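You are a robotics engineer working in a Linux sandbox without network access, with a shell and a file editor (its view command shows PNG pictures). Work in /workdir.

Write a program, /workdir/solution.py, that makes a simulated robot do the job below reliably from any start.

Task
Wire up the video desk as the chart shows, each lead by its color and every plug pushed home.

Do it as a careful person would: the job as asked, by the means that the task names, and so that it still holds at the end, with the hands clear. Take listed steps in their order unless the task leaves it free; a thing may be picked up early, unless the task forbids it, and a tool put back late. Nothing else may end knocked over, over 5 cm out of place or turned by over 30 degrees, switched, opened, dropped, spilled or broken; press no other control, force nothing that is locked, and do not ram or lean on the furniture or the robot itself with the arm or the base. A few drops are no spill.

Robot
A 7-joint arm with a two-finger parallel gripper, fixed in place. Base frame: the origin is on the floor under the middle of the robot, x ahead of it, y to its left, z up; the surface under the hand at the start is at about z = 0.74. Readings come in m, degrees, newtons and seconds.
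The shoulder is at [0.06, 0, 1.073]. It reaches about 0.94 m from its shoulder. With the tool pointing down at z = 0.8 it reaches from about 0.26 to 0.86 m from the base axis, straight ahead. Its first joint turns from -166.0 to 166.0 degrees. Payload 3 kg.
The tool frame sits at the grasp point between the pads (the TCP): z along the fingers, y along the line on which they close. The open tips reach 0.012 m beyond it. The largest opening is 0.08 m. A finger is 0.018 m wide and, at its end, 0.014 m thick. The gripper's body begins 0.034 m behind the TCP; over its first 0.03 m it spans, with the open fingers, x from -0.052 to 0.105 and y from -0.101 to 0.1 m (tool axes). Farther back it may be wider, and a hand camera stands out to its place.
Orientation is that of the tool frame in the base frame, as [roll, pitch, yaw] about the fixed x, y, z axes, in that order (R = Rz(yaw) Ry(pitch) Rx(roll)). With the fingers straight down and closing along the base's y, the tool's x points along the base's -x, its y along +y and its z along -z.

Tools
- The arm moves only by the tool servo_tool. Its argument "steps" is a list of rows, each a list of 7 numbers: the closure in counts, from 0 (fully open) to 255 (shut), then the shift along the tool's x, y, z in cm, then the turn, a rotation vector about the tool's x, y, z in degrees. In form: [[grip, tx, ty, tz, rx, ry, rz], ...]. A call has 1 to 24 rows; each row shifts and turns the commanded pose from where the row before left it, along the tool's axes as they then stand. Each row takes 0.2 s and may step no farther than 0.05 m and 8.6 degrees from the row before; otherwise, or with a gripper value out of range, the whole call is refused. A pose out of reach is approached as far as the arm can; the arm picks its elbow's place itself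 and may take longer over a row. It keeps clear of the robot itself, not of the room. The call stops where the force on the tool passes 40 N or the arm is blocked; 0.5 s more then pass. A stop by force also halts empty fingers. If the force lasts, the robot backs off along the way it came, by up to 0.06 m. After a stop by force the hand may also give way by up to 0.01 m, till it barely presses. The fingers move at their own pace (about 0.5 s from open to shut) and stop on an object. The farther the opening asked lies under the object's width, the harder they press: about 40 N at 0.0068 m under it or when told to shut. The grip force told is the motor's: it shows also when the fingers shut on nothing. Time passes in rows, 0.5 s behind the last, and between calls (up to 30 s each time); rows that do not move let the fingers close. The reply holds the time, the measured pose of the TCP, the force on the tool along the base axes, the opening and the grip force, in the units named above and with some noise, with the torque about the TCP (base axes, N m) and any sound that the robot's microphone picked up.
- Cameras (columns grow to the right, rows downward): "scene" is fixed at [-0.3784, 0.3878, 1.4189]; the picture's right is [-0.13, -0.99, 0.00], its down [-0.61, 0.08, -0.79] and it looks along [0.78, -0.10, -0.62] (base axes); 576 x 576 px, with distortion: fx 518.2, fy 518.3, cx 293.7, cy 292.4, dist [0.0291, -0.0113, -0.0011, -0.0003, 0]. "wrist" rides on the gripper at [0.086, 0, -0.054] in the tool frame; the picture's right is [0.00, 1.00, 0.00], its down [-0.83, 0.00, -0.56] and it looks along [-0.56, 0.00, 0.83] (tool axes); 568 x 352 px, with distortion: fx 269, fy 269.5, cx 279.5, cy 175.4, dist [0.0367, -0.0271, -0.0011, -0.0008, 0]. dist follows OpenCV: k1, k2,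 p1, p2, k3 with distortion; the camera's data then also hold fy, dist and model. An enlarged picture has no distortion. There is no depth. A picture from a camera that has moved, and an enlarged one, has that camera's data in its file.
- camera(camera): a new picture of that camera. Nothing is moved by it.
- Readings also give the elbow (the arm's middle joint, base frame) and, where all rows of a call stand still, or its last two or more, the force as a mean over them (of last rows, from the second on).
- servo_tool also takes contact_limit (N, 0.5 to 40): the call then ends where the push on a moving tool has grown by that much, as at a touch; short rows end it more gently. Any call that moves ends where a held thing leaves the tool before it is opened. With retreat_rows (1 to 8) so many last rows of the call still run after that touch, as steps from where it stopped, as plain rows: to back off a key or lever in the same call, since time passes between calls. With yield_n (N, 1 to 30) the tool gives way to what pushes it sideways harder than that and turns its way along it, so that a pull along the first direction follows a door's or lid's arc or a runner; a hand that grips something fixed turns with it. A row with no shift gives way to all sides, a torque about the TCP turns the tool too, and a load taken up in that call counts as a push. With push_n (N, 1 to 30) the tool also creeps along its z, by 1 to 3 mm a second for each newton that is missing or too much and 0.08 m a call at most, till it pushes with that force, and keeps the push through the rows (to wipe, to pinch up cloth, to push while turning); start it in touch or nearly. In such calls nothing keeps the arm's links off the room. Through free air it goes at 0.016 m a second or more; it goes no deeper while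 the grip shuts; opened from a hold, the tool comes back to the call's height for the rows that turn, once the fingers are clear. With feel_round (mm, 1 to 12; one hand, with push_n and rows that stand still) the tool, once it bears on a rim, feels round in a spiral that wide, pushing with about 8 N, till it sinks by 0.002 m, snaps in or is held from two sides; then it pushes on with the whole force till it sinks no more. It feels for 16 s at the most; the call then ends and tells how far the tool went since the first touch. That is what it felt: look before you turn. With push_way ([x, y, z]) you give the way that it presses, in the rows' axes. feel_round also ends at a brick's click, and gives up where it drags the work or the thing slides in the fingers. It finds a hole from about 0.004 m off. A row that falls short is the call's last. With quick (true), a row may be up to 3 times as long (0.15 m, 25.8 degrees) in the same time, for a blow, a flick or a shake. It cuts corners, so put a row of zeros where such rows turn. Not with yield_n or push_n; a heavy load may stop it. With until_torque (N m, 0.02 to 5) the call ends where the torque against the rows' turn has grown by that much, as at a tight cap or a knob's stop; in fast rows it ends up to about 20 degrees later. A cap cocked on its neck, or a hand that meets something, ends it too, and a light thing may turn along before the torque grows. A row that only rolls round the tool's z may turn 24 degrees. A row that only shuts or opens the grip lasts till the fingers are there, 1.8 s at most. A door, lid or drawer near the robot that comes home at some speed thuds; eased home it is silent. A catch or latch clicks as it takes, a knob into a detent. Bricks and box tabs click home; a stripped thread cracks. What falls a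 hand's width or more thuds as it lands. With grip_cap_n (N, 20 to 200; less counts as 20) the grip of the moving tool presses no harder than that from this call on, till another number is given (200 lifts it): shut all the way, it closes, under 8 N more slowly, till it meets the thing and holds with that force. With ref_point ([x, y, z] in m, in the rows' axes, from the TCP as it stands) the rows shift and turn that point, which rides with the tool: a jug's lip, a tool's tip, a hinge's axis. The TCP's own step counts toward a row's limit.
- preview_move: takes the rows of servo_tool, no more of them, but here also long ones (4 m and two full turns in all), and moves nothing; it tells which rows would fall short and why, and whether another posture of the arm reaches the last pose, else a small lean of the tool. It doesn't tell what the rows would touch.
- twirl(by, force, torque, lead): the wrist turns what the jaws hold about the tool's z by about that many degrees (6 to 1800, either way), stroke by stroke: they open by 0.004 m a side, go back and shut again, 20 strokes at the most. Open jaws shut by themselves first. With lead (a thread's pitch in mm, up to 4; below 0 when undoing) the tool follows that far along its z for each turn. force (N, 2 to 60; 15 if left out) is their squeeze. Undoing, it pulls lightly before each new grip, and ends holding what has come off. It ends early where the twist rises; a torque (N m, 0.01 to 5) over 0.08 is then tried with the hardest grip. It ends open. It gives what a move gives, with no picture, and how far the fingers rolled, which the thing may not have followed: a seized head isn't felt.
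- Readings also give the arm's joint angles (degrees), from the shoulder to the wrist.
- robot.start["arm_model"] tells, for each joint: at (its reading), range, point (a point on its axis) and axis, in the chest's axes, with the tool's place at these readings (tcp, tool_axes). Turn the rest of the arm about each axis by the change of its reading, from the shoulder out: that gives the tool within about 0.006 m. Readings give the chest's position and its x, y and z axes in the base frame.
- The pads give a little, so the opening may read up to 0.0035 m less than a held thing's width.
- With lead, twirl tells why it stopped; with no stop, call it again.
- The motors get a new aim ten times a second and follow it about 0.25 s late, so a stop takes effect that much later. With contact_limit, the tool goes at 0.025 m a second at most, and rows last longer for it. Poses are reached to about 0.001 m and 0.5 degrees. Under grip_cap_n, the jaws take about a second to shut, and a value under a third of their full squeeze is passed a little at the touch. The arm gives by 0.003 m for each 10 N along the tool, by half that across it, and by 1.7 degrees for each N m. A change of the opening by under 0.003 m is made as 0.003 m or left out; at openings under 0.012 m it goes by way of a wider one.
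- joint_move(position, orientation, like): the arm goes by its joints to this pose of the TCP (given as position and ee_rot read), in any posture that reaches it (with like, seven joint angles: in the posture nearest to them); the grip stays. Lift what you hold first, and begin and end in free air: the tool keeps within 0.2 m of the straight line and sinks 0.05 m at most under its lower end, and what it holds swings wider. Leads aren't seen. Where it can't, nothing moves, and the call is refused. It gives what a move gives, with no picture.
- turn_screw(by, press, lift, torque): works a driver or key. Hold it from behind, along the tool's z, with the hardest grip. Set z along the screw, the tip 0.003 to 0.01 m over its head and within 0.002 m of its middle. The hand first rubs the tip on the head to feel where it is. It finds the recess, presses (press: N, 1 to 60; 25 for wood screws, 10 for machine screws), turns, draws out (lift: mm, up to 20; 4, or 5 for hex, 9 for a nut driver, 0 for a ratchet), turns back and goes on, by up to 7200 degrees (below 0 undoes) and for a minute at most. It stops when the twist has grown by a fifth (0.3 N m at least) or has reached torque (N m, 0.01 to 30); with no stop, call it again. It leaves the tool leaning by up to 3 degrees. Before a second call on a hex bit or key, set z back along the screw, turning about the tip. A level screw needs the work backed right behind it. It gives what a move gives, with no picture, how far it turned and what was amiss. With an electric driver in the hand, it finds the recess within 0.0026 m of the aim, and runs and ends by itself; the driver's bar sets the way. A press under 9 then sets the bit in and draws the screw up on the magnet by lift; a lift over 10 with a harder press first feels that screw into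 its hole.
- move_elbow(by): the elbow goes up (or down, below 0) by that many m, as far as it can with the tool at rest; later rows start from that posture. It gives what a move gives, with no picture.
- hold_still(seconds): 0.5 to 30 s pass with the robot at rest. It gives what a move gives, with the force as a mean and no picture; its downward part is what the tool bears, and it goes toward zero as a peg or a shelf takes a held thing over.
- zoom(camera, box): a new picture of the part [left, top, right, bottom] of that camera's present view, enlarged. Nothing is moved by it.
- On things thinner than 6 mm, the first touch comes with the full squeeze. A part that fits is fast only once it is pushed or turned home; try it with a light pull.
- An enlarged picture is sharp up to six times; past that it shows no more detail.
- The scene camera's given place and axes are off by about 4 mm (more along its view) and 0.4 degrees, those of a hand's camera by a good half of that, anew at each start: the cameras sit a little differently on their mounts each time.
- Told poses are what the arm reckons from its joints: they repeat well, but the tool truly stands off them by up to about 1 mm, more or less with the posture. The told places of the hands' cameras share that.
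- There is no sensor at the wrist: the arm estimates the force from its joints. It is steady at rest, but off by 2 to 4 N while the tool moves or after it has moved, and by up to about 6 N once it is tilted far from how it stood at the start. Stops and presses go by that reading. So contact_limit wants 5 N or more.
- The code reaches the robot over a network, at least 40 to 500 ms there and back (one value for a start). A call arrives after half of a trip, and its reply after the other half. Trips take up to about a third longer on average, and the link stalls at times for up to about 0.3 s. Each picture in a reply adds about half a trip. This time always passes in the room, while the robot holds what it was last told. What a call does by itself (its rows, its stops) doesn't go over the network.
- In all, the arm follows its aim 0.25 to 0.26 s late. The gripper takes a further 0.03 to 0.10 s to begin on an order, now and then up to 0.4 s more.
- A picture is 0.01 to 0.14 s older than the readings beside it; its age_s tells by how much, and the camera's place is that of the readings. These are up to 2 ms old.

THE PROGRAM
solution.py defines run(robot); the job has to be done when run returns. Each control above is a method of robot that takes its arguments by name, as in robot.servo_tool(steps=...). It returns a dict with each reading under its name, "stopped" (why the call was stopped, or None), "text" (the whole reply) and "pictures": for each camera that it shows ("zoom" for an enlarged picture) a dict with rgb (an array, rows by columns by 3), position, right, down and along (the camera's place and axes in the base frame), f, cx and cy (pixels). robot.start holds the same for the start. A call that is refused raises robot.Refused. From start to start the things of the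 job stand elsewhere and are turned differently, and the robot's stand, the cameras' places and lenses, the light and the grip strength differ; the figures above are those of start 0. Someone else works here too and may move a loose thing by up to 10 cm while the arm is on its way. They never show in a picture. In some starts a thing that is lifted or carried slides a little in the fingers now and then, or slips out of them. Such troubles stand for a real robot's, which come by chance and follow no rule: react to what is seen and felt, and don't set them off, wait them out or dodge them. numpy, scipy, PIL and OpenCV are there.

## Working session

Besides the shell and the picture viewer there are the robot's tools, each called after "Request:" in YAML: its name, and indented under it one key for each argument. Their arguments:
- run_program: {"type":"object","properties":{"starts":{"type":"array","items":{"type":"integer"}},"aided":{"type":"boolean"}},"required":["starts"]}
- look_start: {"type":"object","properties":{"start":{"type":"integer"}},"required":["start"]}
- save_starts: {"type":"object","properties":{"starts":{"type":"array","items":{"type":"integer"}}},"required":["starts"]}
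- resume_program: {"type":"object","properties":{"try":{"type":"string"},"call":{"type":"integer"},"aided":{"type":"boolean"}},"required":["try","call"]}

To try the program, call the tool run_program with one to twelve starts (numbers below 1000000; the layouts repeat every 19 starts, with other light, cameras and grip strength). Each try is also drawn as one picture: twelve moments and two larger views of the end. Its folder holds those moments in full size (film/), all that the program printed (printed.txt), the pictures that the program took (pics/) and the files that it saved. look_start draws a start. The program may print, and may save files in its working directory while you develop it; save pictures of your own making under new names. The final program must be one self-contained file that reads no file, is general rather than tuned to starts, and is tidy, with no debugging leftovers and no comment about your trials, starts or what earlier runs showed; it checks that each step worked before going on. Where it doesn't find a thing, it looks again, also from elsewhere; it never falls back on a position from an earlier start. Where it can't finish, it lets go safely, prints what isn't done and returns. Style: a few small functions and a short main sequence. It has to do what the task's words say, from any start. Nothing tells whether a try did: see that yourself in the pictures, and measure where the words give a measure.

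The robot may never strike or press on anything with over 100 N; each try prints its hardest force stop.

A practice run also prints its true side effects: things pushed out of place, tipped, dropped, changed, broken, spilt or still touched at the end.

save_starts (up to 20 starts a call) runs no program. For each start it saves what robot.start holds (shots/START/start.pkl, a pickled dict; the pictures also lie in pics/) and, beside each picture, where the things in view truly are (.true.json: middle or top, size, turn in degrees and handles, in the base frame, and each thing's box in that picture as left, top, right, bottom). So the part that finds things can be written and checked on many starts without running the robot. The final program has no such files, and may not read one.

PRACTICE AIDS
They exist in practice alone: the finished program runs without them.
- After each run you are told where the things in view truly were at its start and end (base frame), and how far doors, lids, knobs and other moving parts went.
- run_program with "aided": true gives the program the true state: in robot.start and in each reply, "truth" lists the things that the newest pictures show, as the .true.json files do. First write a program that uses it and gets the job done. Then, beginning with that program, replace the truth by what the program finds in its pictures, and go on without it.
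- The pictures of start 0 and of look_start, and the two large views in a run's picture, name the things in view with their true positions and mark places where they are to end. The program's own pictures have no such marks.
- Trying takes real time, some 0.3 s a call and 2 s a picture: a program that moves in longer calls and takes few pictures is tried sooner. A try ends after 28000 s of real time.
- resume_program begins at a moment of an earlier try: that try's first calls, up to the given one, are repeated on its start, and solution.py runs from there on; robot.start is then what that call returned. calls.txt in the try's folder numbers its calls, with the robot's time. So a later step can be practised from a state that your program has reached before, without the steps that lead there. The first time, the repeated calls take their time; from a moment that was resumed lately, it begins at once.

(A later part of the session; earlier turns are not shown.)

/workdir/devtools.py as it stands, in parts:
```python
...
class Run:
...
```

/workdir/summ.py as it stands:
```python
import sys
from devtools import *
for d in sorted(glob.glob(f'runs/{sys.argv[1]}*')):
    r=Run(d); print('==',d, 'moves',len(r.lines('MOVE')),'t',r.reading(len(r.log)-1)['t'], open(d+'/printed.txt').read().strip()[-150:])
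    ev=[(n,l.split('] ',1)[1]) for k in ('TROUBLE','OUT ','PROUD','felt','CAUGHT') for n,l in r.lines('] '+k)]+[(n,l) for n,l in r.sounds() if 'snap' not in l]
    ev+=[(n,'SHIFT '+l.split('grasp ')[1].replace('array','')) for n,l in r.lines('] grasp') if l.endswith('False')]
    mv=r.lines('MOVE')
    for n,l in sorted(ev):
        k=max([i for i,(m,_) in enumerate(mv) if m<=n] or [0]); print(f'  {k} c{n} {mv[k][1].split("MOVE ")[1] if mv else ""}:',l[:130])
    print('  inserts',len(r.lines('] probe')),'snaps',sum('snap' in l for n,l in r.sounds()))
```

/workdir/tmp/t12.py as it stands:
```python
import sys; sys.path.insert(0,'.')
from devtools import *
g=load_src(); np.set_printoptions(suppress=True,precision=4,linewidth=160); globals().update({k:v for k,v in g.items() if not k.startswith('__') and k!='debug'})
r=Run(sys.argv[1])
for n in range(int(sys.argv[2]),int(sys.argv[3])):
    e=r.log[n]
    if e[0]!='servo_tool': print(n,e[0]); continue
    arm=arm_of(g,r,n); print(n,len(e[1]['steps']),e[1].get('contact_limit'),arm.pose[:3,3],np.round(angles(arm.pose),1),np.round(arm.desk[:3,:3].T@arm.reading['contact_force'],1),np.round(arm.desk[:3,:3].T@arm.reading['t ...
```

Request:
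run_program:
  starts: [98,96,97,99,100,101,103,105,106,109]

```text
start 98: the program ran to its end; ended at 1669 s after 739 calls; force stops 0; side effects: none; picture: runs/037_start98/film.png
truly, at the start (base frame, m): red lead middle [0.074, 0.476, 0.743]; red jack plug middle [0.116, 0.597, 0.747], turned -34.0 degrees; red jack plug middle [0.171, 0.561, 0.747], turned -35.0 degrees; yellow lead middle [0.188, 0.463, 0.743]; yellow video plug middle [0.291, 0.522, 0.747], turned -77.0 degrees; yellow video plug middle [0.306, 0.457, 0.747], turned -77.0 degrees; green lead middle [0.371, 0.339, 0.743]; green video plug middle [0.437, 0.437, 0.747], turned -50.0 degrees; green video plug middle [0.48, 0.387, 0.747], turned -50.0 degrees; blue lead middle [0.463, 0.184, 0.743]; blue video plug middle [0.479, 0.301, 0.747], turned -24.0 degrees; blue video plug middle [0.54, 0.274, 0.747], turned -24.0 degrees; white lead middle [0.542, 0.075, 0.746]; white jack plug middle [0.564, 0.197, 0.747], turned -20.0 degrees; white jack plug middle [0.626, 0.174, 0.747], turned -20.0 degrees; orange lead middle [0.452, -0.016, 0.741]
truly, at the end (base frame, m): red lead middle [0.259, 0.488, 0.756]; yellow lead middle [0.303, 0.435, 0.758]; yellow video plug middle [0.444, 0.443, 0.776], turned -45.0 degrees; green lead middle [0.336, 0.402, 0.757]; green video plug middle [0.477, 0.411, 0.776], turned -46.0 degrees; blue lead middle [0.502, 0.238, 0.758]; blue video plug middle [0.509, 0.378, 0.776], turned -45.0 degrees; blue video plug middle [0.649, 0.238, 0.776], turned -45.0 degrees; white lead middle [0.559, 0.191, 0.756]; white jack plug middle [0.55, 0.353, 0.776], turned -44.0 degrees; white jack plug middle [0.72, 0.182, 0.776], turned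 -45.0 degrees; orange lead middle [0.593, 0.161, 0.761]; orange jack plug middle [0.754, 0.148, 0.776], turned 135.0 degrees; orange jack plug middle [0.582, 0.32, 0.776], turned 135.0 degrees; desk calendar middle [1.103, 0.212, 0.805], turned -59.0 degrees
All plugs are home.

start 96: the program ran to its end; ended at 1735 s after 806 calls; force stops 0; side effects: none; picture: runs/037_start96/film.png
truly, at the start (base frame, m): red lead middle [0.446, 0.312, 0.743]; red jack plug middle [0.568, 0.276, 0.747], turned -122.0 degrees; red jack plug middle [0.534, 0.219, 0.747], turned -121.0 degrees; yellow lead middle [0.494, 0.125, 0.743]; yellow video plug middle [0.61, 0.15, 0.747], turned -94.0 degrees; yellow video plug middle [0.605, 0.084, 0.747], turned -94.0 degrees; green lead middle [0.552, -0.134, 0.743]; green video plug middle [0.66, -0.11, 0.747], turned -82.0 degrees; green video plug middle [0.668, -0.176, 0.747], turned -83.0 degrees; blue lead middle [0.455, -0.193, 0.743]; blue video plug middle [0.573, -0.186, 0.747], turned -102.0 degrees; blue video plug middle [0.558, -0.25, 0.747], turned -102.0 degrees; white lead middle [0.502, -0.332, 0.743]; white jack plug middle [0.628, -0.306, 0.747], turned -93.0 degrees; white jack plug middle [0.624, -0.372, 0.747], turned -93.0 degrees; orange lead middle [0.371, -0.381, 0.742]
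truly, at the end (base frame, m): red lead middle [0.578, 0.109, 0.759]; red jack plug middle [0.688, 0.225, 0.776], turned -90.0 degrees; yellow lead middle [0.572, 0.044, 0.758]; yellow video plug middle [0.677, 0.139, 0.776], turned -90.0 degrees; yellow video plug middle [0.677, -0.051, 0.776], turned -90.0 degrees; green lead middle [0.572, 0.005, 0.757]; green video plug middle [0.677, 0.091, 0.776], turned -90.0 degrees; green video plug middle [0.677, -0.096, 0.776], turned -90.0 degrees; blue lead middle [0.604, -0.236, 0.773]; blue video plug middle [0.678, -0.143, 0.776], turned -90.0 degrees; blue video plug middle [0.677, -0.34, 0.776], turned -91.0 degrees; white lead middle [0.581, -0.312, 0.756]; white jack plug middle [0.688, -0.189, 0.776], turned -90.0 degrees; white jack plug middle [0.688, -0.431, 0.776], turned -90.0 degrees; orange lead middle [0.594, -0.331, 0.768]; orange jack plug middle [0.688, -0.235, 0.776], turned 89.0 degrees
All plugs are home.

start 97: the program ran to its end; ended at 1443 s after 618 calls; force stops 0; side effects: none; picture: runs/037_start97/film.png
truly, at the start (base frame, m): red lead middle [0.092, 0.475, 0.744]; red jack plug middle [0.14, 0.593, 0.747], turned -35.0 degrees; red jack plug middle [0.19, 0.556, 0.747], turned -38.0 degrees; yellow lead middle [0.193, 0.455, 0.743]; yellow video plug middle [0.285, 0.531, 0.747], turned -69.0 degrees; yellow video plug middle [0.309, 0.47, 0.747], turned -68.0 degrees; green lead middle [0.301, 0.409, 0.743]; green video plug middle [0.384, 0.5, 0.747], turned -66.0 degrees; green video plug middle [0.411, 0.439, 0.747], turned -66.0 degrees; blue lead middle [0.445, 0.314, 0.743]; blue video plug middle [0.537, 0.388, 0.747], turned -68.0 degrees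; blue video plug middle [0.562, 0.326, 0.747], turned -68.0 degrees; white lead middle [0.491, 0.124, 0.743]; white jack plug middle [0.548, 0.237, 0.747], turned -41.0 degrees; white jack plug middle [0.6, 0.194, 0.747], turned -38.0 degrees; orange lead middle [0.599, 0.126, 0.744]
truly, at the end (base frame, m): red lead middle [0.296, 0.521, 0.759]; red jack plug middle [0.292, 0.681, 0.776], turned -45.0 degrees; red jack plug middle [0.455, 0.518, 0.776], turned -45.0 degrees; yellow lead middle [0.339, 0.47, 0.761]; yellow video plug middle [0.48, 0.478, 0.776], turned 135.0 degrees; yellow video plug middle [0.345, 0.613, 0.776], turned 135.0 degrees; green lead middle [0.377, 0.432, 0.759]; green video plug middle [0.379, 0.579, 0.776], turned -45.0 degrees; green video plug middle [0.512, 0.446, 0.776], turned -46.0 degrees; blue lead middle [0.542, 0.268, 0.757]; blue video plug middle [0.545, 0.413, 0.776], turned -45.0 degrees; blue video plug middle [0.684, 0.274, 0.776], turned -45.0 degrees; white lead middle [0.594, 0.228, 0.757]; white jack plug middle [0.585, 0.388, 0.776], turned -45.0 degrees; white jack plug middle [0.756, 0.217, 0.776], turned -45.0 degrees; orange lead middle [0.628, 0.193, 0.759]
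All plugs are home.

start 99: the program ran to its end; ended at 1273 s after 633 calls; force stops 0; side effects: none; picture: runs/037_start99/film.png
truly, at the start (base frame, m): red lead middle [0.267, 0.498, 0.743]; red jack plug middle [0.362, 0.598, 0.747], turned -51.0 degrees; red jack plug middle [0.381, 0.53, 0.747], turned -59.0 degrees; yellow lead middle [0.333, 0.416, 0.743]; yellow video plug middle [0.414, 0.492, 0.747], turned -67.0 degrees; yellow video plug middle [0.453, 0.442, 0.747], turned -63.0 degrees; green lead middle [0.405, 0.286, 0.743]; green video plug middle [0.486, 0.372, 0.747], turned -60.0 degrees; green video plug middle [0.519, 0.315, 0.747], turned -60.0 degrees; blue lead middle [0.498, 0.196, 0.743]; blue video plug middle [0.582, 0.279, 0.747], turned -61.0 degrees; blue video plug middle [0.613, 0.222, 0.747], turned -61.0 degrees; white lead middle [0.631, 0.148, 0.743]; white jack plug middle [0.73, 0.23, 0.747], turned -65.0 degrees; white jack plug middle [0.757, 0.17, 0.747], turned -65.0 degrees; orange lead middle [0.85, -0.027, 0.743]
truly, at the end (base frame, m): red lead middle [0.399, 0.49, 0.756]; red jack plug middle [0.398, 0.646, 0.776], turned -45.0 degrees; red jack plug middle [0.561, 0.483, 0.776], turned -45.0 degrees; yellow lead middle [0.444, 0.436, 0.757]; yellow video plug middle [0.451, 0.577, 0.776], turned -45.0 degrees; yellow video plug middle [0.586, 0.443, 0.776], turned -45.0 degrees; green lead middle [0.477, 0.402, 0.759]; green video plug middle [0.485, 0.543, 0.776], turned -45.0 degrees; green video plug middle [0.618, 0.41, 0.776], turned -46.0 degrees; blue lead middle [0.646, 0.235, 0.757]; blue video plug middle [0.651, 0.378, 0.776], turned -45.0 degrees; blue video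 plug middle [0.79, 0.238, 0.776], turned -45.0 degrees; white lead middle [0.7, 0.193, 0.757]; white jack plug middle [0.691, 0.353, 0.776], turned -45.0 degrees; white jack plug middle [0.862, 0.182, 0.776], turned -45.0 degrees; orange lead middle [0.733, 0.159, 0.76]
All plugs are home.

start 100: the program ran to its end; ended at 1233 s after 577 calls; force stops 1, the hardest at 40 N; side effects: none; picture: runs/037_start100/film.png
truly, at the start (base frame, m): red lead middle [0.244, 0.471, 0.743]; red jack plug middle [0.281, 0.593, 0.747], turned -32.0 degrees; red jack plug middle [0.337, 0.559, 0.747], turned -32.0 degrees; yellow lead middle [0.461, 0.383, 0.743]; yellow video plug middle [0.525, 0.482, 0.747], turned -49.0 degrees; yellow video plug middle [0.568, 0.432, 0.747], turned -49.0 degrees; green lead middle [0.424, 0.286, 0.744]; green video plug middle [0.467, 0.396, 0.748], turned -37.0 degrees; green video plug middle [0.519, 0.356, 0.747], turned -38.0 degrees; blue lead middle [0.547, 0.296, 0.743]; blue video plug middle [0.641, 0.372, 0.747], turned -73.0 degrees; blue video plug middle [0.661, 0.309, 0.747], turned -73.0 degrees; white lead middle [0.687, 0.101, 0.743]; white jack plug middle [0.704, 0.215, 0.747], turned -9.0 degrees; white jack plug middle [0.769, 0.205, 0.747], turned -9.0 degrees; orange lead middle [0.65, -0.012, 0.743]
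truly, at the end (base frame, m): red lead middle [0.402, 0.485, 0.76]; red jack plug middle [0.398, 0.646, 0.776], turned -45.0 degrees; red jack plug middle [0.561, 0.483, 0.776], turned -45.0 degrees; yellow lead middle [0.441, 0.439, 0.756]; yellow video plug middle [0.451, 0.577, 0.776], turned -45.0 degrees; yellow video plug middle [0.586, 0.443, 0.776], turned -45.0 degrees; green lead middle [0.477, 0.402, 0.758]; green video plug middle [0.485, 0.543, 0.776], turned -44.0 degrees; green video plug middle [0.618, 0.41, 0.776], turned -45.0 degrees; blue lead middle [0.655, 0.229, 0.757]; blue video plug middle [0.651, 0.378, 0.776], turned -45.0 degrees; blue video plug middle [0.79, 0.238, 0.775], turned -45.0 degrees; white lead middle [0.698, 0.197, 0.755]; white jack plug middle [0.691, 0.353, 0.776], turned -45.0 degrees; white jack plug middle [0.862, 0.182, 0.776], turned -45.0 degrees; orange lead middle [0.733, 0.16, 0.758]
All plugs are home.

start 101: the program ran to its end; ended at 1397 s after 633 calls; force stops 0; side effects: none; picture: runs/037_start101/film.png
truly, at the start (base frame, m): red lead middle [0.053, 0.519, 0.743]; red jack plug middle [0.162, 0.587, 0.747], turned -73.0 degrees; red jack plug middle [0.181, 0.525, 0.747], turned -73.0 degrees; yellow lead middle [0.329, 0.432, 0.743]; yellow video plug middle [0.367, 0.515, 0.747], turned -13.0 degrees; yellow video plug middle [0.432, 0.5, 0.747], turned -13.0 degrees; green lead middle [0.299, 0.339, 0.743]; green video plug middle [0.39, 0.413, 0.747], turned -67.0 degrees; green video plug middle [0.416, 0.352, 0.747], turned -67.0 degrees; blue lead middle [0.453, 0.302, 0.743]; blue video plug middle [0.473, 0.424, 0.747], turned -35.0 degrees; blue video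 plug middle [0.527, 0.386, 0.747], turned -35.0 degrees; white lead middle [0.56, 0.124, 0.743]; white jack plug middle [0.581, 0.25, 0.747], turned -23.0 degrees; white jack plug middle [0.641, 0.224, 0.747], turned -24.0 degrees; orange lead middle [0.622, 0.041, 0.743]
truly, at the end (base frame, m): red lead middle [0.296, 0.522, 0.757]; red jack plug middle [0.292, 0.681, 0.776], turned -45.0 degrees; red jack plug middle [0.454, 0.518, 0.776], turned -45.0 degrees; yellow lead middle [0.326, 0.49, 0.759]; yellow video plug middle [0.345, 0.613, 0.776], turned -44.0 degrees; yellow video plug middle [0.48, 0.478, 0.776], turned -45.0 degrees; green lead middle [0.368, 0.44, 0.756]; green video plug middle [0.379, 0.579, 0.776], turned -45.0 degrees; green video plug middle [0.511, 0.446, 0.776], turned -49.0 degrees; blue lead middle [0.55, 0.262, 0.758]; blue video plug middle [0.545, 0.413, 0.776], turned -45.0 degrees; blue video plug middle [0.684, 0.274, 0.776], turned -45.0 degrees; white lead middle [0.593, 0.229, 0.757]; white jack plug middle [0.585, 0.388, 0.776], turned -45.0 degrees; white jack plug middle [0.756, 0.217, 0.776], turned -45.0 degrees; orange lead middle [0.627, 0.194, 0.758]
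All plugs are home.

start 103: the program ran to its end; ended at 2241 s after 1061 calls; force stops 0; side effects: none; picture: runs/037_start103/film.png
truly, at the start (base frame, m): red lead middle [0.161, 0.506, 0.743]; red jack plug middle [0.265, 0.58, 0.747], turned -70.0 degrees; red jack plug middle [0.288, 0.518, 0.747], turned -70.0 degrees; yellow lead middle [0.279, 0.238, 0.742]; yellow video plug middle [0.325, 0.346, 0.747], turned -39.0 degrees; yellow video plug middle [0.376, 0.305, 0.747], turned -39.0 degrees; green lead middle [0.282, 0.447, 0.743]; green video plug middle [0.381, 0.511, 0.747], turned -74.0 degrees; green video plug middle [0.4, 0.448, 0.747], turned -74.0 degrees; blue lead middle [0.546, 0.194, 0.743]; blue video plug middle [0.563, 0.311, 0.747], turned -24.0 degrees; blue video plug middle [0.623, 0.283, 0.747], turned -24.0 degrees; white lead middle [0.536, 0.094, 0.744]; white jack plug middle [0.618, 0.194, 0.747], turned -55.0 degrees; white jack plug middle [0.656, 0.139, 0.747], turned -54.0 degrees; orange lead middle [0.616, -0.029, 0.743]
truly, at the end (base frame, m): red lead middle [0.365, 0.55, 0.783]; red jack plug middle [0.49, 0.483, 0.776], turned -45.0 degrees; red jack plug middle [0.327, 0.646, 0.776], turned -45.0 degrees; yellow lead middle [0.374, 0.437, 0.757]; yellow video plug middle [0.381, 0.577, 0.776], turned -45.0 degrees; yellow video plug middle [0.515, 0.443, 0.776], turned -45.0 degrees; green lead middle [0.406, 0.401, 0.758]; green video plug middle [0.415, 0.543, 0.775], turned -45.0 degrees; green video plug middle [0.547, 0.41, 0.776], turned -46.0 degrees; blue lead middle [0.576, 0.234, 0.757]; blue video plug middle [0.58, 0.378, 0.776], turned -45.0 degrees; blue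 video plug middle [0.719, 0.239, 0.776], turned -46.0 degrees; white lead middle [0.632, 0.19, 0.756]; white jack plug middle [0.62, 0.353, 0.776], turned -45.0 degrees; white jack plug middle [0.791, 0.182, 0.776], turned -45.0 degrees; orange lead middle [0.664, 0.158, 0.76]
All plugs are home.

start 105: the program ran to its end; ended at 1488 s after 699 calls; force stops 0; side effects: none; picture: runs/037_start105/film.png
truly, at the start (base frame, m): red lead middle [0.186, 0.527, 0.743]; red jack plug middle [0.285, 0.609, 0.747], turned -65.0 degrees; red jack plug middle [0.312, 0.549, 0.747], turned -65.0 degrees; yellow lead middle [0.34, 0.429, 0.743]; yellow video plug middle [0.4, 0.531, 0.747], turned -47.0 degrees; yellow video plug middle [0.445, 0.483, 0.747], turned -47.0 degrees; green lead middle [0.485, 0.36, 0.743]; green video plug middle [0.515, 0.475, 0.747], turned -31.0 degrees; green video plug middle [0.572, 0.441, 0.747], turned -31.0 degrees; blue lead middle [0.494, 0.187, 0.743]; blue video plug middle [0.555, 0.288, 0.747], turned -47.0 degrees; blue video plug middle [0.6, 0.239, 0.747], turned -47.0 degrees; white lead middle [0.63, 0.057, 0.743]; white jack plug middle [0.662, 0.182, 0.747], turned -29.0 degrees; white jack plug middle [0.719, 0.149, 0.747], turned -29.0 degrees; orange lead middle [0.748, -0.039, 0.743]
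truly, at the end (base frame, m): red lead middle [0.4, 0.488, 0.759]; red jack plug middle [0.398, 0.645, 0.776], turned -45.0 degrees; red jack plug middle [0.561, 0.483, 0.776], turned -45.0 degrees; yellow lead middle [0.445, 0.435, 0.756]; yellow video plug middle [0.451, 0.577, 0.776], turned -45.0 degrees; yellow video plug middle [0.586, 0.443, 0.776], turned -45.0 degrees; green lead middle [0.481, 0.399, 0.76]; green video plug middle [0.485, 0.543, 0.776], turned -45.0 degrees; green video plug middle [0.618, 0.41, 0.776], turned -45.0 degrees; blue lead middle [0.648, 0.233, 0.756]; blue video plug middle [0.651, 0.377, 0.776], turned -44.0 degrees; blue video plug middle [0.79, 0.238, 0.776], turned -45.0 degrees; white lead middle [0.701, 0.19, 0.759]; white jack plug middle [0.691, 0.353, 0.776], turned -45.0 degrees; white jack plug middle [0.862, 0.182, 0.776], turned -45.0 degrees; orange lead middle [0.732, 0.162, 0.761]
All plugs are home.

start 106: the program ran to its end; ended at 1443 s after 556 calls; force stops 1, the hardest at 40 N; side effects: none; picture: runs/037_start106/film.png
truly, at the start (base frame, m): red lead middle [0.063, 0.654, 0.743]; red jack plug middle [0.132, 0.762, 0.747], turned -47.0 degrees; red jack plug middle [0.177, 0.714, 0.747], turned -47.0 degrees; yellow lead middle [0.114, 0.56, 0.743]; yellow video plug middle [0.215, 0.622, 0.747], turned -75.0 degrees; yellow video plug middle [0.232, 0.558, 0.747], turned -75.0 degrees; green lead middle [0.211, 0.464, 0.743]; green video plug middle [0.298, 0.543, 0.747], turned -64.0 degrees; green video plug middle [0.327, 0.484, 0.747], turned -64.0 degrees; blue lead middle [0.326, 0.338, 0.743]; blue video plug middle [0.39, 0.438, 0.747], turned -49.0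 degrees; blue video plug middle [0.433, 0.388, 0.747], turned -49.0 degrees; white lead middle [0.436, 0.244, 0.743]; white jack plug middle [0.476, 0.366, 0.747], turned -33.0 degrees; white jack plug middle [0.531, 0.331, 0.747], turned -33.0 degrees; orange lead middle [0.661, 0.099, 0.743]
truly, at the end (base frame, m): red lead middle [0.191, 0.626, 0.758]; red jack plug middle [0.186, 0.787, 0.776], turned -45.0 degrees; red jack plug middle [0.348, 0.624, 0.776], turned -45.0 degrees; yellow lead middle [0.232, 0.577, 0.756]; yellow video plug middle [0.239, 0.719, 0.776], turned -45.0 degrees; yellow video plug middle [0.373, 0.585, 0.776], turned -45.0 degrees; green lead middle [0.264, 0.544, 0.761]; green video plug middle [0.273, 0.685, 0.776], turned -45.0 degrees; green video plug middle [0.406, 0.552, 0.776], turned -45.0 degrees; blue lead middle [0.434, 0.377, 0.757]; blue video plug middle [0.439, 0.519, 0.776], turned -45.0 degrees; blue video plug middle [0.578, 0.38, 0.776], turned -45.0 degrees; white lead middle [0.488, 0.334, 0.756]; white jack plug middle [0.479, 0.494, 0.776], turned -45.0 degrees; white jack plug middle [0.65, 0.323, 0.776], turned -45.0 degrees; orange lead middle [0.52, 0.302, 0.759]
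All plugs are home.

start 109: the program ran to its end; ended at 1569 s after 605 calls; force stops 0; side effects: none; picture: runs/037_start109/film.png
truly, at the start (base frame, m): red lead middle [0.193, 0.464, 0.743]; red jack plug middle [0.268, 0.565, 0.747], turned -48.0 degrees; red jack plug middle [0.312, 0.516, 0.747], turned -48.0 degrees; yellow lead middle [0.226, 0.316, 0.743]; yellow video plug middle [0.244, 0.433, 0.747], turned -25.0 degrees; yellow video plug middle [0.304, 0.405, 0.747], turned -25.0 degrees; green lead middle [0.484, 0.227, 0.744]; green video plug middle [0.542, 0.331, 0.748], turned -44.0 degrees; green video plug middle [0.587, 0.283, 0.747], turned -46.0 degrees; blue lead middle [0.443, 0.258, 0.744]; blue video plug middle [0.425, 0.374, 0.747], turned -8.0 degrees; blue video plug middle [0.491, 0.366, 0.747], turned -7.0 degrees; white lead middle [0.557, 0.04, 0.743]; white jack plug middle [0.603, 0.16, 0.747], turned -36.0 degrees; white jack plug middle [0.656, 0.121, 0.747], turned -36.0 degrees; orange lead middle [0.566, -0.07, 0.743]
truly, at the end (base frame, m): red lead middle [0.295, 0.452, 0.757]; red jack plug middle [0.292, 0.61, 0.776], turned -45.0 degrees; red jack plug middle [0.455, 0.448, 0.776], turned -45.0 degrees; yellow lead middle [0.337, 0.401, 0.759]; yellow video plug middle [0.345, 0.542, 0.776], turned -45.0 degrees; yellow video plug middle [0.48, 0.407, 0.776], turned -45.0 degrees; green lead middle [0.371, 0.368, 0.757]; green video plug middle [0.379, 0.508, 0.776], turned -45.0 degrees; green video plug middle [0.512, 0.375, 0.776], turned -45.0 degrees; blue lead middle [0.544, 0.198, 0.758]; blue video plug middle [0.545, 0.342, 0.776], turned -45.0 degrees; blue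 video plug middle [0.684, 0.203, 0.776], turned -45.0 degrees; white lead middle [0.594, 0.157, 0.757]; white jack plug middle [0.585, 0.317, 0.776], turned -45.0 degrees; white jack plug middle [0.756, 0.146, 0.776], turned -45.0 degrees; orange lead middle [0.647, 0.146, 0.761]
All plugs are home.
```

```bash
cd /workdir; python3 summ.py 037 | cut -c1-140 | grep -v "SHIFT drag" | awk '{k=$0; sub(/^ *[0-9]+ c[0-9]+/,"",k); if(k!=p) print; p=k}'
```

```text
== runs/037_start100 moves 15 t 1232.6 All plugs are home.
  5 c318 mic preamp OUT: CAUGHT [-0.012  0.344  0.078] stopped in row 2: the force on the tool changed by as much as was aske
  inserts 12 snaps 12
== runs/037_start101 moves 17 t 1396.2 All plugs are home.
  1 c206 switcher R: CAUGHT [-0.011 -0.114  0.085] stopped in row 2: the force on the tool changed by as much as was aske
  12 c499 switcher IN 1: TROUBLE the arm was stopped: stopped in row 2: the force on the tool changed by as much as was ask
  inserts 12 snaps 12
== runs/037_start103 moves 39 t 2240.9 All plugs are home.
  0 c156 switcher MIC: TROUBLE the plug is no longer there
  2 c176 mic preamp OUT: SHIFT relay 0.02 1.24 [-0.205  0.121] -108 [-0.115  0.239] False
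  2 c182 mic preamp OUT: TROUBLE the fingers did not close on the one thing
  2 c191 mic preamp OUT: heard: thud
  4 c204 switcher IN 1: SHIFT carry 0.98 7.68 [-0.033  0.197] -173 [-0.1   -0.091] False
  10 c379 sound deck L: felt [-0.0123 -0.0003 -0.0001] stopped in row 3: it sank and bears again, or is held from two sides; the commanded p
  11 c412 monitor IN: CAUGHT [-0.012 -0.22   0.07 ] stopped in row 2: the force on the tool changed by as much as was aske
  11 c414 monitor IN: CAUGHT [-0.012 -0.22   0.075] stopped in row 1: the force on the tool changed by as much as was aske
  11 c416 monitor IN: CAUGHT [-0.011 -0.219  0.079] stopped in row 1: the force on the tool changed by as much as was aske
  16 c535 none: TROUBLE no plug can be taken
  24 c720 switcher MIC: SHIFT carry 1.42 4.7 [-0.093  0.154] -147 [-0.1  0.1] False
  25 c742 switcher MIC: SHIFT carry 0.54 1.9 [-0.192  0.262] -150 [0.03 0.01] False
  26 c765 switcher MIC: SHIFT carry 0.54 1.73 [-0.161  0.26 ] -115 [-0.03 -0.01] False
  27 c787 switcher MIC: SHIFT carry 1.19 2.58 [-0.196  0.245] -104 [0.006 0.032] False
  28 c810 switcher MIC: SHIFT carry 0.6 1.92 [-0.197  0.284] -105 [-0.   -0.03] False
  30 c852 switcher MIC: SHIFT carry 1.1 2.4 [-0.198  0.296] -115 [ 0.01 -0.03] False
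  32 c893 switcher MIC: SHIFT carry 1.97 3.28 [-0.189  0.296] -107 [-0.   -0.03] False
  35 c954 switcher MIC: SHIFT carry 0.87 2.46 [-0.18   0.338] -117 [-0.01 -0.08] False
  36 c977 switcher MIC: SHIFT carry 2.08 3.48 [-0.195  0.262] -104 [0.02 0.02] False
  inserts 12 snaps 12
== runs/037_start105 moves 20 t 1487.7 All plugs are home.
  2 c212 receiver CAM B: SHIFT relay 2.17 4.06 [-0.139 -0.184] -120 [-0.151  0.048] False
  3 c257 sound deck R: CAUGHT [-0.01  -0.353  0.069] stopped in row 2: the force on the tool changed by as much as was aske
  8 c381 switcher L: TROUBLE the plug sits badly in the fingers
  10 c421 receiver CAM A: SHIFT carry 0.47 2.36 [-0.092  0.167] -154 [0.03 0.1 ] False
  inserts 12 snaps 12
== runs/037_start106 moves 14 t 1441.6 All plugs are home.
  3 c239 switcher OUT: SHIFT relay 0.36 3.51 [-0.299 -0.078] -120 [ 0.009 -0.107] False
  inserts 12 snaps 12
== runs/037_start109 moves 16 t 1567.8 All plugs are home.
  2 c221 switcher L: CAUGHT [-0.011 -0.069  0.078] stopped in row 2: the force on the tool changed by as much as was aske
  8 c374 receiver CAM A: SHIFT relay 3.18 7.13 [-0.223  0.082] 156 [-0.067 -0.498] False
  inserts 12 snaps 12
== runs/037_start96 moves 24 t 1734.7 All plugs are home.
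  1 c175 switcher OUT: SHIFT relay 0.46 5.26 [-0.299 -0.007] 120 [-0.021 -0.393] False
  2 c208 switcher IN 1: TROUBLE the arm was stopped: stopped in row 2: the held thing left the tool; the commanded pose is
  5 c258 receiver CAM B: SHIFT relay 0.55 1.68 [-0.194 -0.401] -138 [-0.096  0.306] False
  10 c393 switcher OUT: TROUBLE the fingers did not close on the one thing
  16 c550 switcher OUT: TROUBLE the arm was stopped: stopped in row 1: the held thing left the tool; the commanded pose is
  19 c643 switcher R: CAUGHT [-0.011 -0.115  0.063] stopped in row 1: the force on the tool changed by as much as was aske
  19 c645 switcher R: CAUGHT [-0.011 -0.115  0.068] stopped in row 1: the force on the tool changed by as much as was aske
  19 c649 switcher R: CAUGHT [-0.011 -0.115  0.071] stopped in row 1: the force on the tool changed by as much as was aske
  19 c651 switcher R: TROUBLE the hand is caught in a cord
  19 c653 switcher R: CAUGHT [-0.011 -0.115  0.082] stopped in row 1: the force on the tool changed by as much as was aske
  19 c655 switcher R: CAUGHT [-0.01  -0.115  0.085] stopped in row 1: the force on the tool changed by as much as was aske
  22 c758 sound deck R: CAUGHT [-0.011 -0.358  0.078] stopped in row 2: the force on the tool changed by as much as was aske
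  22 c760 sound deck R: CAUGHT [-0.01  -0.357  0.08 ] stopped in row 1: the force on the tool changed by as much as was aske
  inserts 12 snaps 12
== runs/037_start97 moves 16 t 1442.6 All plugs are home.
  1 c176 mic preamp OUT: SHIFT relay 0.02 1.49 [-0.23   0.338] -162 [-0.03   0.042] False
  2 c200 receiver CAM B: SHIFT relay 0.28 4.01 [-0.279  0.043] -120 [0.029 0.512] False
  3 c247 sound deck R: CAUGHT [-0.011 -0.357  0.076] stopped in row 2: the force on the tool changed by as much as was aske
  3 c249 sound deck R: CAUGHT [-0.011 -0.357  0.08 ] stopped in row 1: the force on the tool changed by as much as was aske
  4 c282 sound deck L: CAUGHT [-0.011 -0.311  0.077] stopped in row 2: the force on the tool changed by as much as was aske
  14 c568 mic preamp OUT: CAUGHT [-0.012  0.345  0.071] stopped in row 2: the force on the tool changed by as much as was aske
  14 c570 mic preamp OUT: CAUGHT [-0.012  0.345  0.075] stopped in row 1: the force on the tool changed by as much as was aske
  14 c572 mic preamp OUT: CAUGHT [-0.012  0.344  0.078] stopped in row 1: the force on the tool changed by as much as was aske
  inserts 12 snaps 12
== runs/037_start98 moves 22 t 1668.7 All plugs are home.
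  0 c161 switcher IN 1: TROUBLE the fingers met something
  2 c181 receiver CAM A: SHIFT relay 0.0 2.22 [-0.247  0.303] -132 [-0.048  0.187] False
  3 c228 mic preamp OUT: CAUGHT [-0.011  0.344  0.071] stopped in row 2: the force on the tool changed by as much as was aske
  5 c292 switcher R: CAUGHT [-0.01  -0.114  0.078] stopped in row 2: the force on the tool changed by as much as was aske
  5 c294 switcher R: CAUGHT [-0.01  -0.114  0.08 ] stopped in row 1: the force on the tool changed by as much as was aske
  5 c296 switcher R: CAUGHT [-0.009 -0.114  0.085] stopped in row 1: the force on the tool changed by as much as was aske
  11 c457 switcher MIC: felt [-0.0121  0.0004  0.    ] stopped in row 3: it sank and bears again, or is held from two sides; the commanded p
  15 c544 switcher OUT: SHIFT relay 0.25 1.22 [-0.275 -0.088] -150 [-0.015 -0.148] False
  16 c579 monitor IN: TROUBLE the arm was stopped: stopped in row 1: the force on the tool changed by as much as was ask
  inserts 12 snaps 12
== runs/037_start99 moves 18 t 1273.0 All plugs are home.
  7 c340 switcher IN 2: CAUGHT [-0.012  0.024  0.072] stopped in row 2: the force on the tool changed by as much as was aske
  7 c342 switcher IN 2: CAUGHT [-0.012  0.024  0.077] stopped in row 1: the force on the tool changed by as much as was aske
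  7 c344 switcher IN 2: CAUGHT [-0.012  0.024  0.078] stopped in row 1: the force on the tool changed by as much as was aske
  7 c346 switcher IN 2: CAUGHT [-0.012  0.023  0.084] stopped in row 1: the force on the tool changed by as much as was aske
  7 c348 switcher IN 2: TROUBLE the hand is caught in a cord
  inserts 12 snaps 12
```

```bash
cd /workdir; python3 tmp/t12.py 037_start99 333 352; echo; python3 tmp/t12.py 037_start100 311 321; echo; python3 tmp/t12.py 037_start106 233 240;  python3 - <<'E'
from devtools import *
r=Run('037_start99'); print(r.log[338][2]['text']); print(r.log[340][2]['text'])
E
```

```text
333 2 8 [-0.0334  0.0233  0.0413] [ 179.8   19.4 -179.9] [ 0.8  0.8 -2.5] [-0.04 -0.06 -0.12] 0.0202 
334 9 20 [-0.0226  0.024   0.0412] [-179.9   19.2  179.7] [-2.9  0.8 -1. ] [-0.14 -0.23 -0.11] 0.0202 stopped in row 9: the force on
335 3 None [-0.0216  0.0238  0.0414] [-179.9   18.8  179.7] [-19.3   1.6   2.2] [-0.13 -0.23 -0.09] 0.0202 
336 1 None [-0.0216  0.0237  0.0414] [-179.9   18.7  179.7] [-26.7   2.6   4.6] [-0.15 -0.25 -0.09] 0.0202 
337 1 None [-0.0175  0.0237  0.0414] [-179.9   18.9  179.7] [-18.7   1.2   4.5] [-0.01 -0.24 -0.01] 0.0202 
338 1 None [-0.0174  0.0236  0.0414] [-179.9   18.7  179.8] [-26.3   1.6   7.1] [-0.01 -0.21  0.03] 0.0202 
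339 1 None [-0.0177  0.0237  0.0404] [-179.9   18.7  179.8] [-0.1 -0.5 -2.1] [ 0.06 -0.17 -0.04] 0.0301 
340 6 8 [-0.0124  0.024   0.0722] [-179.8   19.3 -180. ] [-7.6 -0.6  1.7] [ 0.3  -0.21 -0.11] 0.0304 stopped in row 2: the force on
341 2 8 [-0.0124  0.0235  0.0728] [-179.9   19.2 -180. ] [-5.7  0.1  0.1] [ 0.25 -0.09 -0.07] 0.0304 stopped in row 1: the force on
342 5 8 [-0.0124  0.024   0.0766] [-179.8   18.8 -179.9] [-9.3  1.5  5.1] [ 0.06  0.02 -0.17] 0.0301 stopped in row 1: the force on
343 3 8 [-0.0125  0.0234  0.0765] [179.7  19.1 179.6] [-5.7  1.1  0.3] [ 0.11  0.04 -0.07] 0.0301 stopped in row 1: the force on
344 5 8 [-0.0125  0.0239  0.0783] [179.9  18.7 179.9] [-6.9 -0.3  2.4] [ 0.17 -0.07 -0.05] 0.0301 stopped in row 1: the force on
345 3 8 [-0.0123  0.0229  0.0788] [179.8  18.7 179.9] [-4.2  0.6  0.2] [ 0.12  0.05 -0.11] 0.0301 stopped in row 1: the force on
346 5 8 [-0.0118  0.0235  0.0838] [-180.    18.8  179.7] [-4.1  0.9  5.4] [ 0.25 -0.22 -0.02] 0.0301 stopped in row 1: the force on
347 3 8 [-0.0112  0.0236  0.0839] [179.8  19.1 179.6] [-1.6 -0.9  0. ] [ 0.23 -0.21 -0.15] 0.0301 stopped in row 1: the force on
348 4 8 [-0.0114  0.0234  0.0838] [179.8  19.1 179.6] [-1.4 -0.1 -0.5] [ 0.23 -0.16 -0.12] 0.0301 stopped in row 1: the force on
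349 1 None [-0.0109  0.0237  0.084 ] [179.8  19.2 179.6] [-2.2 -1.2  1.2] [ 0.2  -0.17 -0.12] 0.04 
350 5 8 [-0.0103  0.0241  0.1991] [179.8  19.1 179.6] [ 0.5  0.5 -2.9] [ 0.13 -0.01 -0.21] 0.0403 
351 1 None [-0.0103  0.024   0.1992] [179.8  19.1 179.6] [ 0.4  0.7 -3.3] [ 0.11 -0.04 -0.21] 0.08 

311 10 8 [-0.0406  0.3451  0.0426] [-179.5   14.4 -180. ] [-5.  -2.2  2. ] [-0.18 -0.08 -0.01] 0.0137 
312 11 None [-0.0256  0.3449  0.0426] [-179.7   13.2  179.9] [-23.8  -2.9   3.4] [-0.18  0.03 -0.04] 0.0137 
313 1 None [-0.0232  0.3451  0.0425] [-179.7   13.2 -180. ] [-23.1  -1.7   0.5] [-0.23  0.23 -0.08] 0.0137 
314 1 None [-0.0211  0.345   0.0424] [-179.4   13.   179.7] [-22.8  -1.6   2.2] [-0.19  0.09  0.04] 0.0137 
315 1 None [-0.0201  0.3452  0.0426] [-179.4   13.   179.7] [-25.5  -3.4   4. ] [-0.18  0.02  0.04] 0.0137 
316 1 None [-0.0201  0.3452  0.0427] [-179.4   12.9  179.7] [-31.9  -4.    5.7] [-0.18  0.01  0.03] 0.0137 
317 1 None [-0.0201  0.3453  0.0426] [-179.4   12.9  179.7] [-1.  -0.8  0.2] [-0.14 -0.13  0.04] 0.0237 
318 6 8 [-0.0118  0.344   0.0784] [-179.4   13.6 -180. ] [-7.1  0.4  1.5] [-0.23 -0.14 -0.02] 0.0237 stopped in row 2: the force on
319 3 8 [-0.012   0.3439  0.0776] [-179.8   13.8  179.6] [-5.2 -0.5  0.5] [-0.04  0.13  0.14] 0.0236 stopped in row 1: the force on
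320 5 8 [-0.0104  0.3437  0.2005] [-179.7   14.   179.4] [-1.  -0.6 -0.3] [-0.25 -0.13 -0.24] 0.0237 

233 7 None [-0.1705  0.2986  0.3011] [ 180.   -15.1 -179.6] [0.7 1.8 0.1] [-0.16  0.23  0.  ] 0.08 
234 joint_move
235 zoom
236 joint_move
237 zoom
238 joint_move
239 zoom
t: 770.6
position: [0.6179, 0.4106, 0.7813]
ee_rot: [-179.9, 18.7, -135.2]
contact_force: [-19.7, -17.5, 7.1]
torque: [0.14, -0.16, 0.03]
opening: 0.0202
grip_force: 36.8
joint angles: [31.2, 44.7, 5.0, 105.4, -1.1, 11.7, -9.5]
elbow: [0.2959, 0.1519, 1.2399]
joints allow a turn about the tool's z of: [170.0, -240.0]
chest position: [-0.0006, -0.0004, 1.0728]
chest axes: [[1.0, 0.0, 0.0006], [0.0, 1.0, 0.0005], [-0.0006, -0.0005, 1.0]]
t: 774.0
position: [0.6212, 0.4144, 0.8121]
ee_rot: [-179.8, 19.3, -135.0]
contact_force: [-5.0, -5.8, 1.7]
torque: [0.36, 0.07, -0.11]
opening: 0.0304
grip_force: 0.1
joint angles: [30.9, 41.2, 5.5, 106.1, -1.1, 13.8, -9.5]
elbow: [0.2881, 0.1459, 1.256]
joints allow a turn about the tool's z of: [170.0, -240.0]
chest position: [-0.0002, -0.0003, 1.0729]
chest axes: [[1.0, 0.0, 0.0002], [0.0, 1.0, 0.0002], [-0.0002, -0.0002, 1.0]]
stopped in row 2: the force on the tool changed by as much as was asked; the commanded pose now lies on the row's line, as far along as the tool got
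```

```bash
cd /workdir; ls src; wc -l src/*; cat build.sh; cat src/a_base.py
```

```text
a_base.py
b_row.py
c_plugs.py
d_plan.py
dev.py
e_work.py
  239 src/a_base.py
  151 src/b_row.py
  304 src/c_plugs.py
  328 src/d_plan.py
   27 src/dev.py
  278 src/e_work.py
 1327 total
#!/bin/bash
cd /workdir; cat src/[a-z]_*.py src/dev.py > solution.py; python3 -c "import ast;ast.parse(open('solution.py').read())"
"""Wires up the video desk: finds the row of devices, then plugs in both ends of each lead.

Lengths are in metres and angles in degrees. Places are in the desk frame: its origin is on the
table under the middle of the switcher's front, x runs into the devices, y to the left, z up.
A plug's frame is in the middle of its body, with x towards its tip.
"""
from collections import Counter, namedtuple
from contextlib import suppress
from functools import cache
from itertools import islice, product, takewhile

import cv2
import numpy as np
from scipy.optimize import least_squares
from scipy.spatial.transform import Rotation

Kind = namedtuple("Kind", "name width height nose")
JACK = Kind("jack", 0.0147, 0.0147, 0.030)
VIDEO = Kind("video", 0.021, 0.015, 0.009)
BODY, BOOT, CORD = 0.035, 0.009, 0.36  # lengths of a plug's body, of the black sleeve behind it, of a cord
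CORD_WIDTH = 0.004

Socket = namedtuple("Socket", "name y kind colour")
CHART = [
    Socket("mic preamp OUT", 0.345, JACK, "red"), Socket("switcher MIC", 0.115, JACK, "red"),
    Socket("receiver CAM A", 0.259, VIDEO, "yellow"), Socket("switcher IN 1", 0.069, VIDEO, "yellow"),
    Socket("receiver CAM B", 0.211, VIDEO, "green"), Socket("switcher IN 2", 0.023, VIDEO, "green"),
    Socket("switcher OUT", -0.023, VIDEO, "blue"), Socket("monitor IN", -0.220, VIDEO, "blue"),
    Socket("switcher L", -0.069, JACK, "white"), Socket("sound deck L", -0.311, JACK, "white"),
    Socket("switcher R", -0.115, JACK, "orange"), Socket("sound deck R", -0.359, JACK, "orange"),
]
MATES = {a: b for a in CHART for b in CHART if a != b and a.colour == b.colour}
LEADS = {socket.colour: frozenset([socket, MATES[socket]]) for socket in CHART}
SOCKET_Z = 0.036
LYING_Z = 0.0075  # height of the axis of a plug on the table

Device = namedtuple("Device", "paint y width depth height")
DEVICES = [
    Device("maroon", 0.345, 0.08, 0.09, 0.070), Device("green", 0.235, 0.11, 0.09, 0.070),
    Device("black", 0.0, 0.30, 0.12, 0.075), Device("grey", -0.220, 0.09, 0.09, 0.070),
    Device("navy", -0.335, 0.11, 0.09, 0.070),
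]
TABLE_Z = 0.74
CAMERA_POSE = np.array([[0, -0.827, -0.562, 0.086], [1, 0, 0, 0],  # the wrist camera in the tool frame
                        [0, -0.562, 0.827, -0.054], [0, 0, 0, 1]])


class Trouble(Exception):
    """A step did not work out."""


# ---------------------------------------------------------------- geometry

def frame(place=(0, 0, 0), yaw=0.0, pitch=0.0, roll=0.0):
    pose = np.eye(4)
    pose[:3, :3] = Rotation.from_euler("xyz", [roll, pitch, yaw], degrees=True).as_matrix()
    pose[:3, 3] = place
    return pose


def nudge(step):
    """The frame for a shift (first three numbers) and a rotation vector (last three)."""
    pose = frame(step[:3])
    pose[:3, :3] = Rotation.from_rotvec(step[3:], degrees=True).as_matrix()
    return pose


def apply(pose, points):
    return np.asarray(points, float) @ pose[:3, :3].T + pose[:3, 3]


def inv(pose):
    return np.linalg.inv(pose)


def angles(pose):
    """Roll, pitch and yaw of a frame."""
    return Rotation.from_matrix(pose[:3, :3]).as_euler("xyz", degrees=True)


def box_corners(xs, ys, zs):
    return np.array(list(product(xs, ys, zs)), float)


def hand_at(place, yaw=0.0, tilt=0.0):
    """The tool pointing down, its camera looking along yaw, its fingers tilted that way."""
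    return frame(place, yaw, 180 - tilt)


def raised(hand, z):
    return frame([0, 0, z - hand[2, 3]]) @ hand


def hand_looking_at(target, distance, yaw=0.0, tilt=0.0):
    return hand_at(target, yaw, tilt) @ frame(-apply(CAMERA_POSE, [0, 0, distance]))


class View:
    """A picture and the pose of its camera."""

    def __init__(self, picture, joints=None):
        self.told = frame(picture["position"])
        self.told[:3, :3] = Rotation.from_matrix(
            np.column_stack([picture[axis] for axis in ("right", "down", "along")])).as_matrix()
        self.pose, self.joints = self.told, joints
        self.rgb = np.ascontiguousarray(picture["rgb"])
        self.focal = np.array([picture["f"], picture.get("fy", picture["f"])])
        self.centre = np.array([picture["cx"], picture["cy"]])
        self.radial = picture.get("dist", (0.0, 0.0))[:2]
        self.fingers = []  # convex solids that hide a part of the picture

    def project(self, points):
        seen = apply(inv(self.pose), points)
        flat = seen[..., :2] / np.maximum(seen[..., 2:], 1e-4)
        r2 = np.minimum((flat ** 2).sum(-1, keepdims=True), 2.0)
        return flat * (1 + self.radial[0] * r2 + self.radial[1] * r2 ** 2) * self.focal + self.centre

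    def scale(self, point):
        """Pixels per metre at that point."""
        return self.focal[0] / apply(inv(self.pose), point)[2]

    def sample(self, points, image=None):
        """Values of the picture, or of an image of its size, at a grid of points in space."""
        pixels = self.project(points).astype(np.float32)
        return cv2.remap(self.rgb if image is None else image, pixels, None, cv2.INTER_LINEAR)


# ---------------------------------------------------------------- the arm

class Arm:
    """The robot, moved and read in the desk frame."""

    def __init__(self, robot):
        self.robot, self.reading, self.model = robot, robot.start, robot.start["arm_model"]
        self.chest = frame(robot.start["chest position"])
        self.desk = frame([0, 0, TABLE_Z])  # in the base frame
        self.mount = np.eye(4)  # how the wrist camera sits off its told pose
        self.offsets = np.zeros(7)  # how the joints stand off their readings
        self.closure = 0.0
        self.heard = Counter()

    def warp(self, joints):
        """Takes what the arm reckons at these joint readings, in the base frame, to the desk frame."""
        told = true = self.chest
        for turn, offset, point, axis in zip(np.subtract(joints, self.model["at"]), self.offsets,
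                                             np.array(self.model["point"]), np.array(self.model["axis"])):
            told, true = (chain @ nudge([*point, *axis * angle]) @ nudge([*-point, 0, 0, 0])
                          for chain, angle in ((told, turn), (true, turn + offset)))
        return inv(self.desk) @ true @ inv(told)

    @property
    def pose(self):
        return self.warp(self.reading["joint angles"]) @ frame(self.reading["position"], *self.reading["ee_rot"][::-1])

    def place(self, view):
        """Sets the pose of a wrist view's camera."""
        view.pose = self.warp(view.joints) @ view.told @ self.mount
        return view

    def reaches(self, hand):
        """Whether the pose is well within the elbow's bend and the wrist's turn."""
        pose = self.desk @ hand
        wrist = apply(pose, [0, 0, -0.207]) - apply(self.chest, self.model["point"][1])
        along = wrist @ pose[:3, 2]
        across = np.linalg.norm(wrist - along * pose[:3, 2])
        turn = angles(frame(yaw=np.degrees(np.arctan2(wrist[1], wrist[0]))).T @ pose @ hand_at([0, 0, 0]))[2]
        return 0.23 < np.hypot(across - 0.088, along) < 0.705 and -105 < turn < 150

    def listen(self, reply):
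        """Counts the sounds that a reply tells of, and hands it on."""
        for line in reply["text"].splitlines():
            if line.startswith("heard"):
                self.heard.update(sound for sound in ("snap", "pop") if sound in line)
        return reply

    def rows(self, steps, **limits):
        """Runs tool steps; tells whether they all ran."""
        for first in range(0, len(steps), 24):
            rows = [[self.closure, *map(float, step)] for step in steps[first:first + 24]]
            self.reading = self.listen(self.robot.servo_tool(steps=rows, **limits))
            if self.reading["stopped"]:
                return False
        return True

    def line(self, goal, stride=0.035, **limits):
        """Goes straight to the pose; tells whether nothing stopped it."""
        now = self.pose
        shift = goal[:3, 3] - now[:3, 3]
        turn = Rotation.from_matrix(now[:3, :3].T @ goal[:3, :3]).as_rotvec(degrees=True)
        count = int(max(np.linalg.norm(shift) / stride, np.linalg.norm(turn) / 7)) + 1
        steps = [[*(100 * shift / count) @ (now @ nudge([0, 0, 0, *turn * i / count]))[:3, :3], *turn / count]
                 for i in range(count)]
        return self.rows(steps + [np.zeros(6)], **limits)

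    def go(self, goal, within=0.004, **options):
        """Goes to the pose through free air, correcting till it is that near."""
        for _ in range(3):
            if not self.line(goal, **options):
                raise Trouble("the arm was stopped: " + self.reading["stopped"])
            miss = np.linalg.norm(self.pose[:3, 3] - goal[:3, 3])
            if miss < within:
                return
        if miss > 0.004:
            raise Trouble("the arm does not get there")

    def swing(self, goal):
        """Goes to a pose high over the table by the joints, which undoes any twist that the arm has got into."""
        pose = self.desk @ goal
        upright = [np.degrees(np.arctan2(pose[1, 3], pose[0, 3])), -20, 0, 135, 0, 70, 0]
        self.reading = self.listen(self.robot.joint_move(position=pose[:3, 3].tolist(), orientation=angles(pose).tolist(),
                                                         like=list(map(float, upright))))

    def open(self, width):
        self.closure = 255 * (1 - width / 0.08)
        self.rows([np.zeros(6)])

    def look(self, points=None):
        """A wrist picture, enlarged to the given points if there are any."""
        if points is None:
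            picture = self.listen(self.robot.camera(camera="wrist"))["pictures"]["wrist"]
        else:
            whole = View(self.robot.start["pictures"]["wrist"])
            whole.pose = self.pose @ CAMERA_POSE
            pixels, size = whole.project(points), np.array(whole.rgb.shape[1::-1])
            span = size * np.clip(np.max(np.ptp(pixels, axis=0) / size), 1 / 6, 1)
            corner = np.clip((pixels.min(0) + pixels.max(0) - span) / 2, 0, size - span)
            box = [int(edge) for edge in (*corner, *(corner + span))]
            picture = self.listen(self.robot.zoom(camera="wrist", box=box))["pictures"]["zoom"]
        view, gap = self.place(View(picture, self.reading["joint angles"])), self.reading["opening"] / 2
        view.fingers = [apply(self.pose, box_corners((-0.011, 0.011), (side * (gap - 0.002), side * (gap + 0.03)),
                                                     (-0.03, 0.015))) for side in (-1, 1)]
        return view

    def look_from_scene(self):
        view = View(self.robot.camera(camera="scene")["pictures"]["scene"])
        view.pose = inv(self.desk) @ view.told
        return view
```

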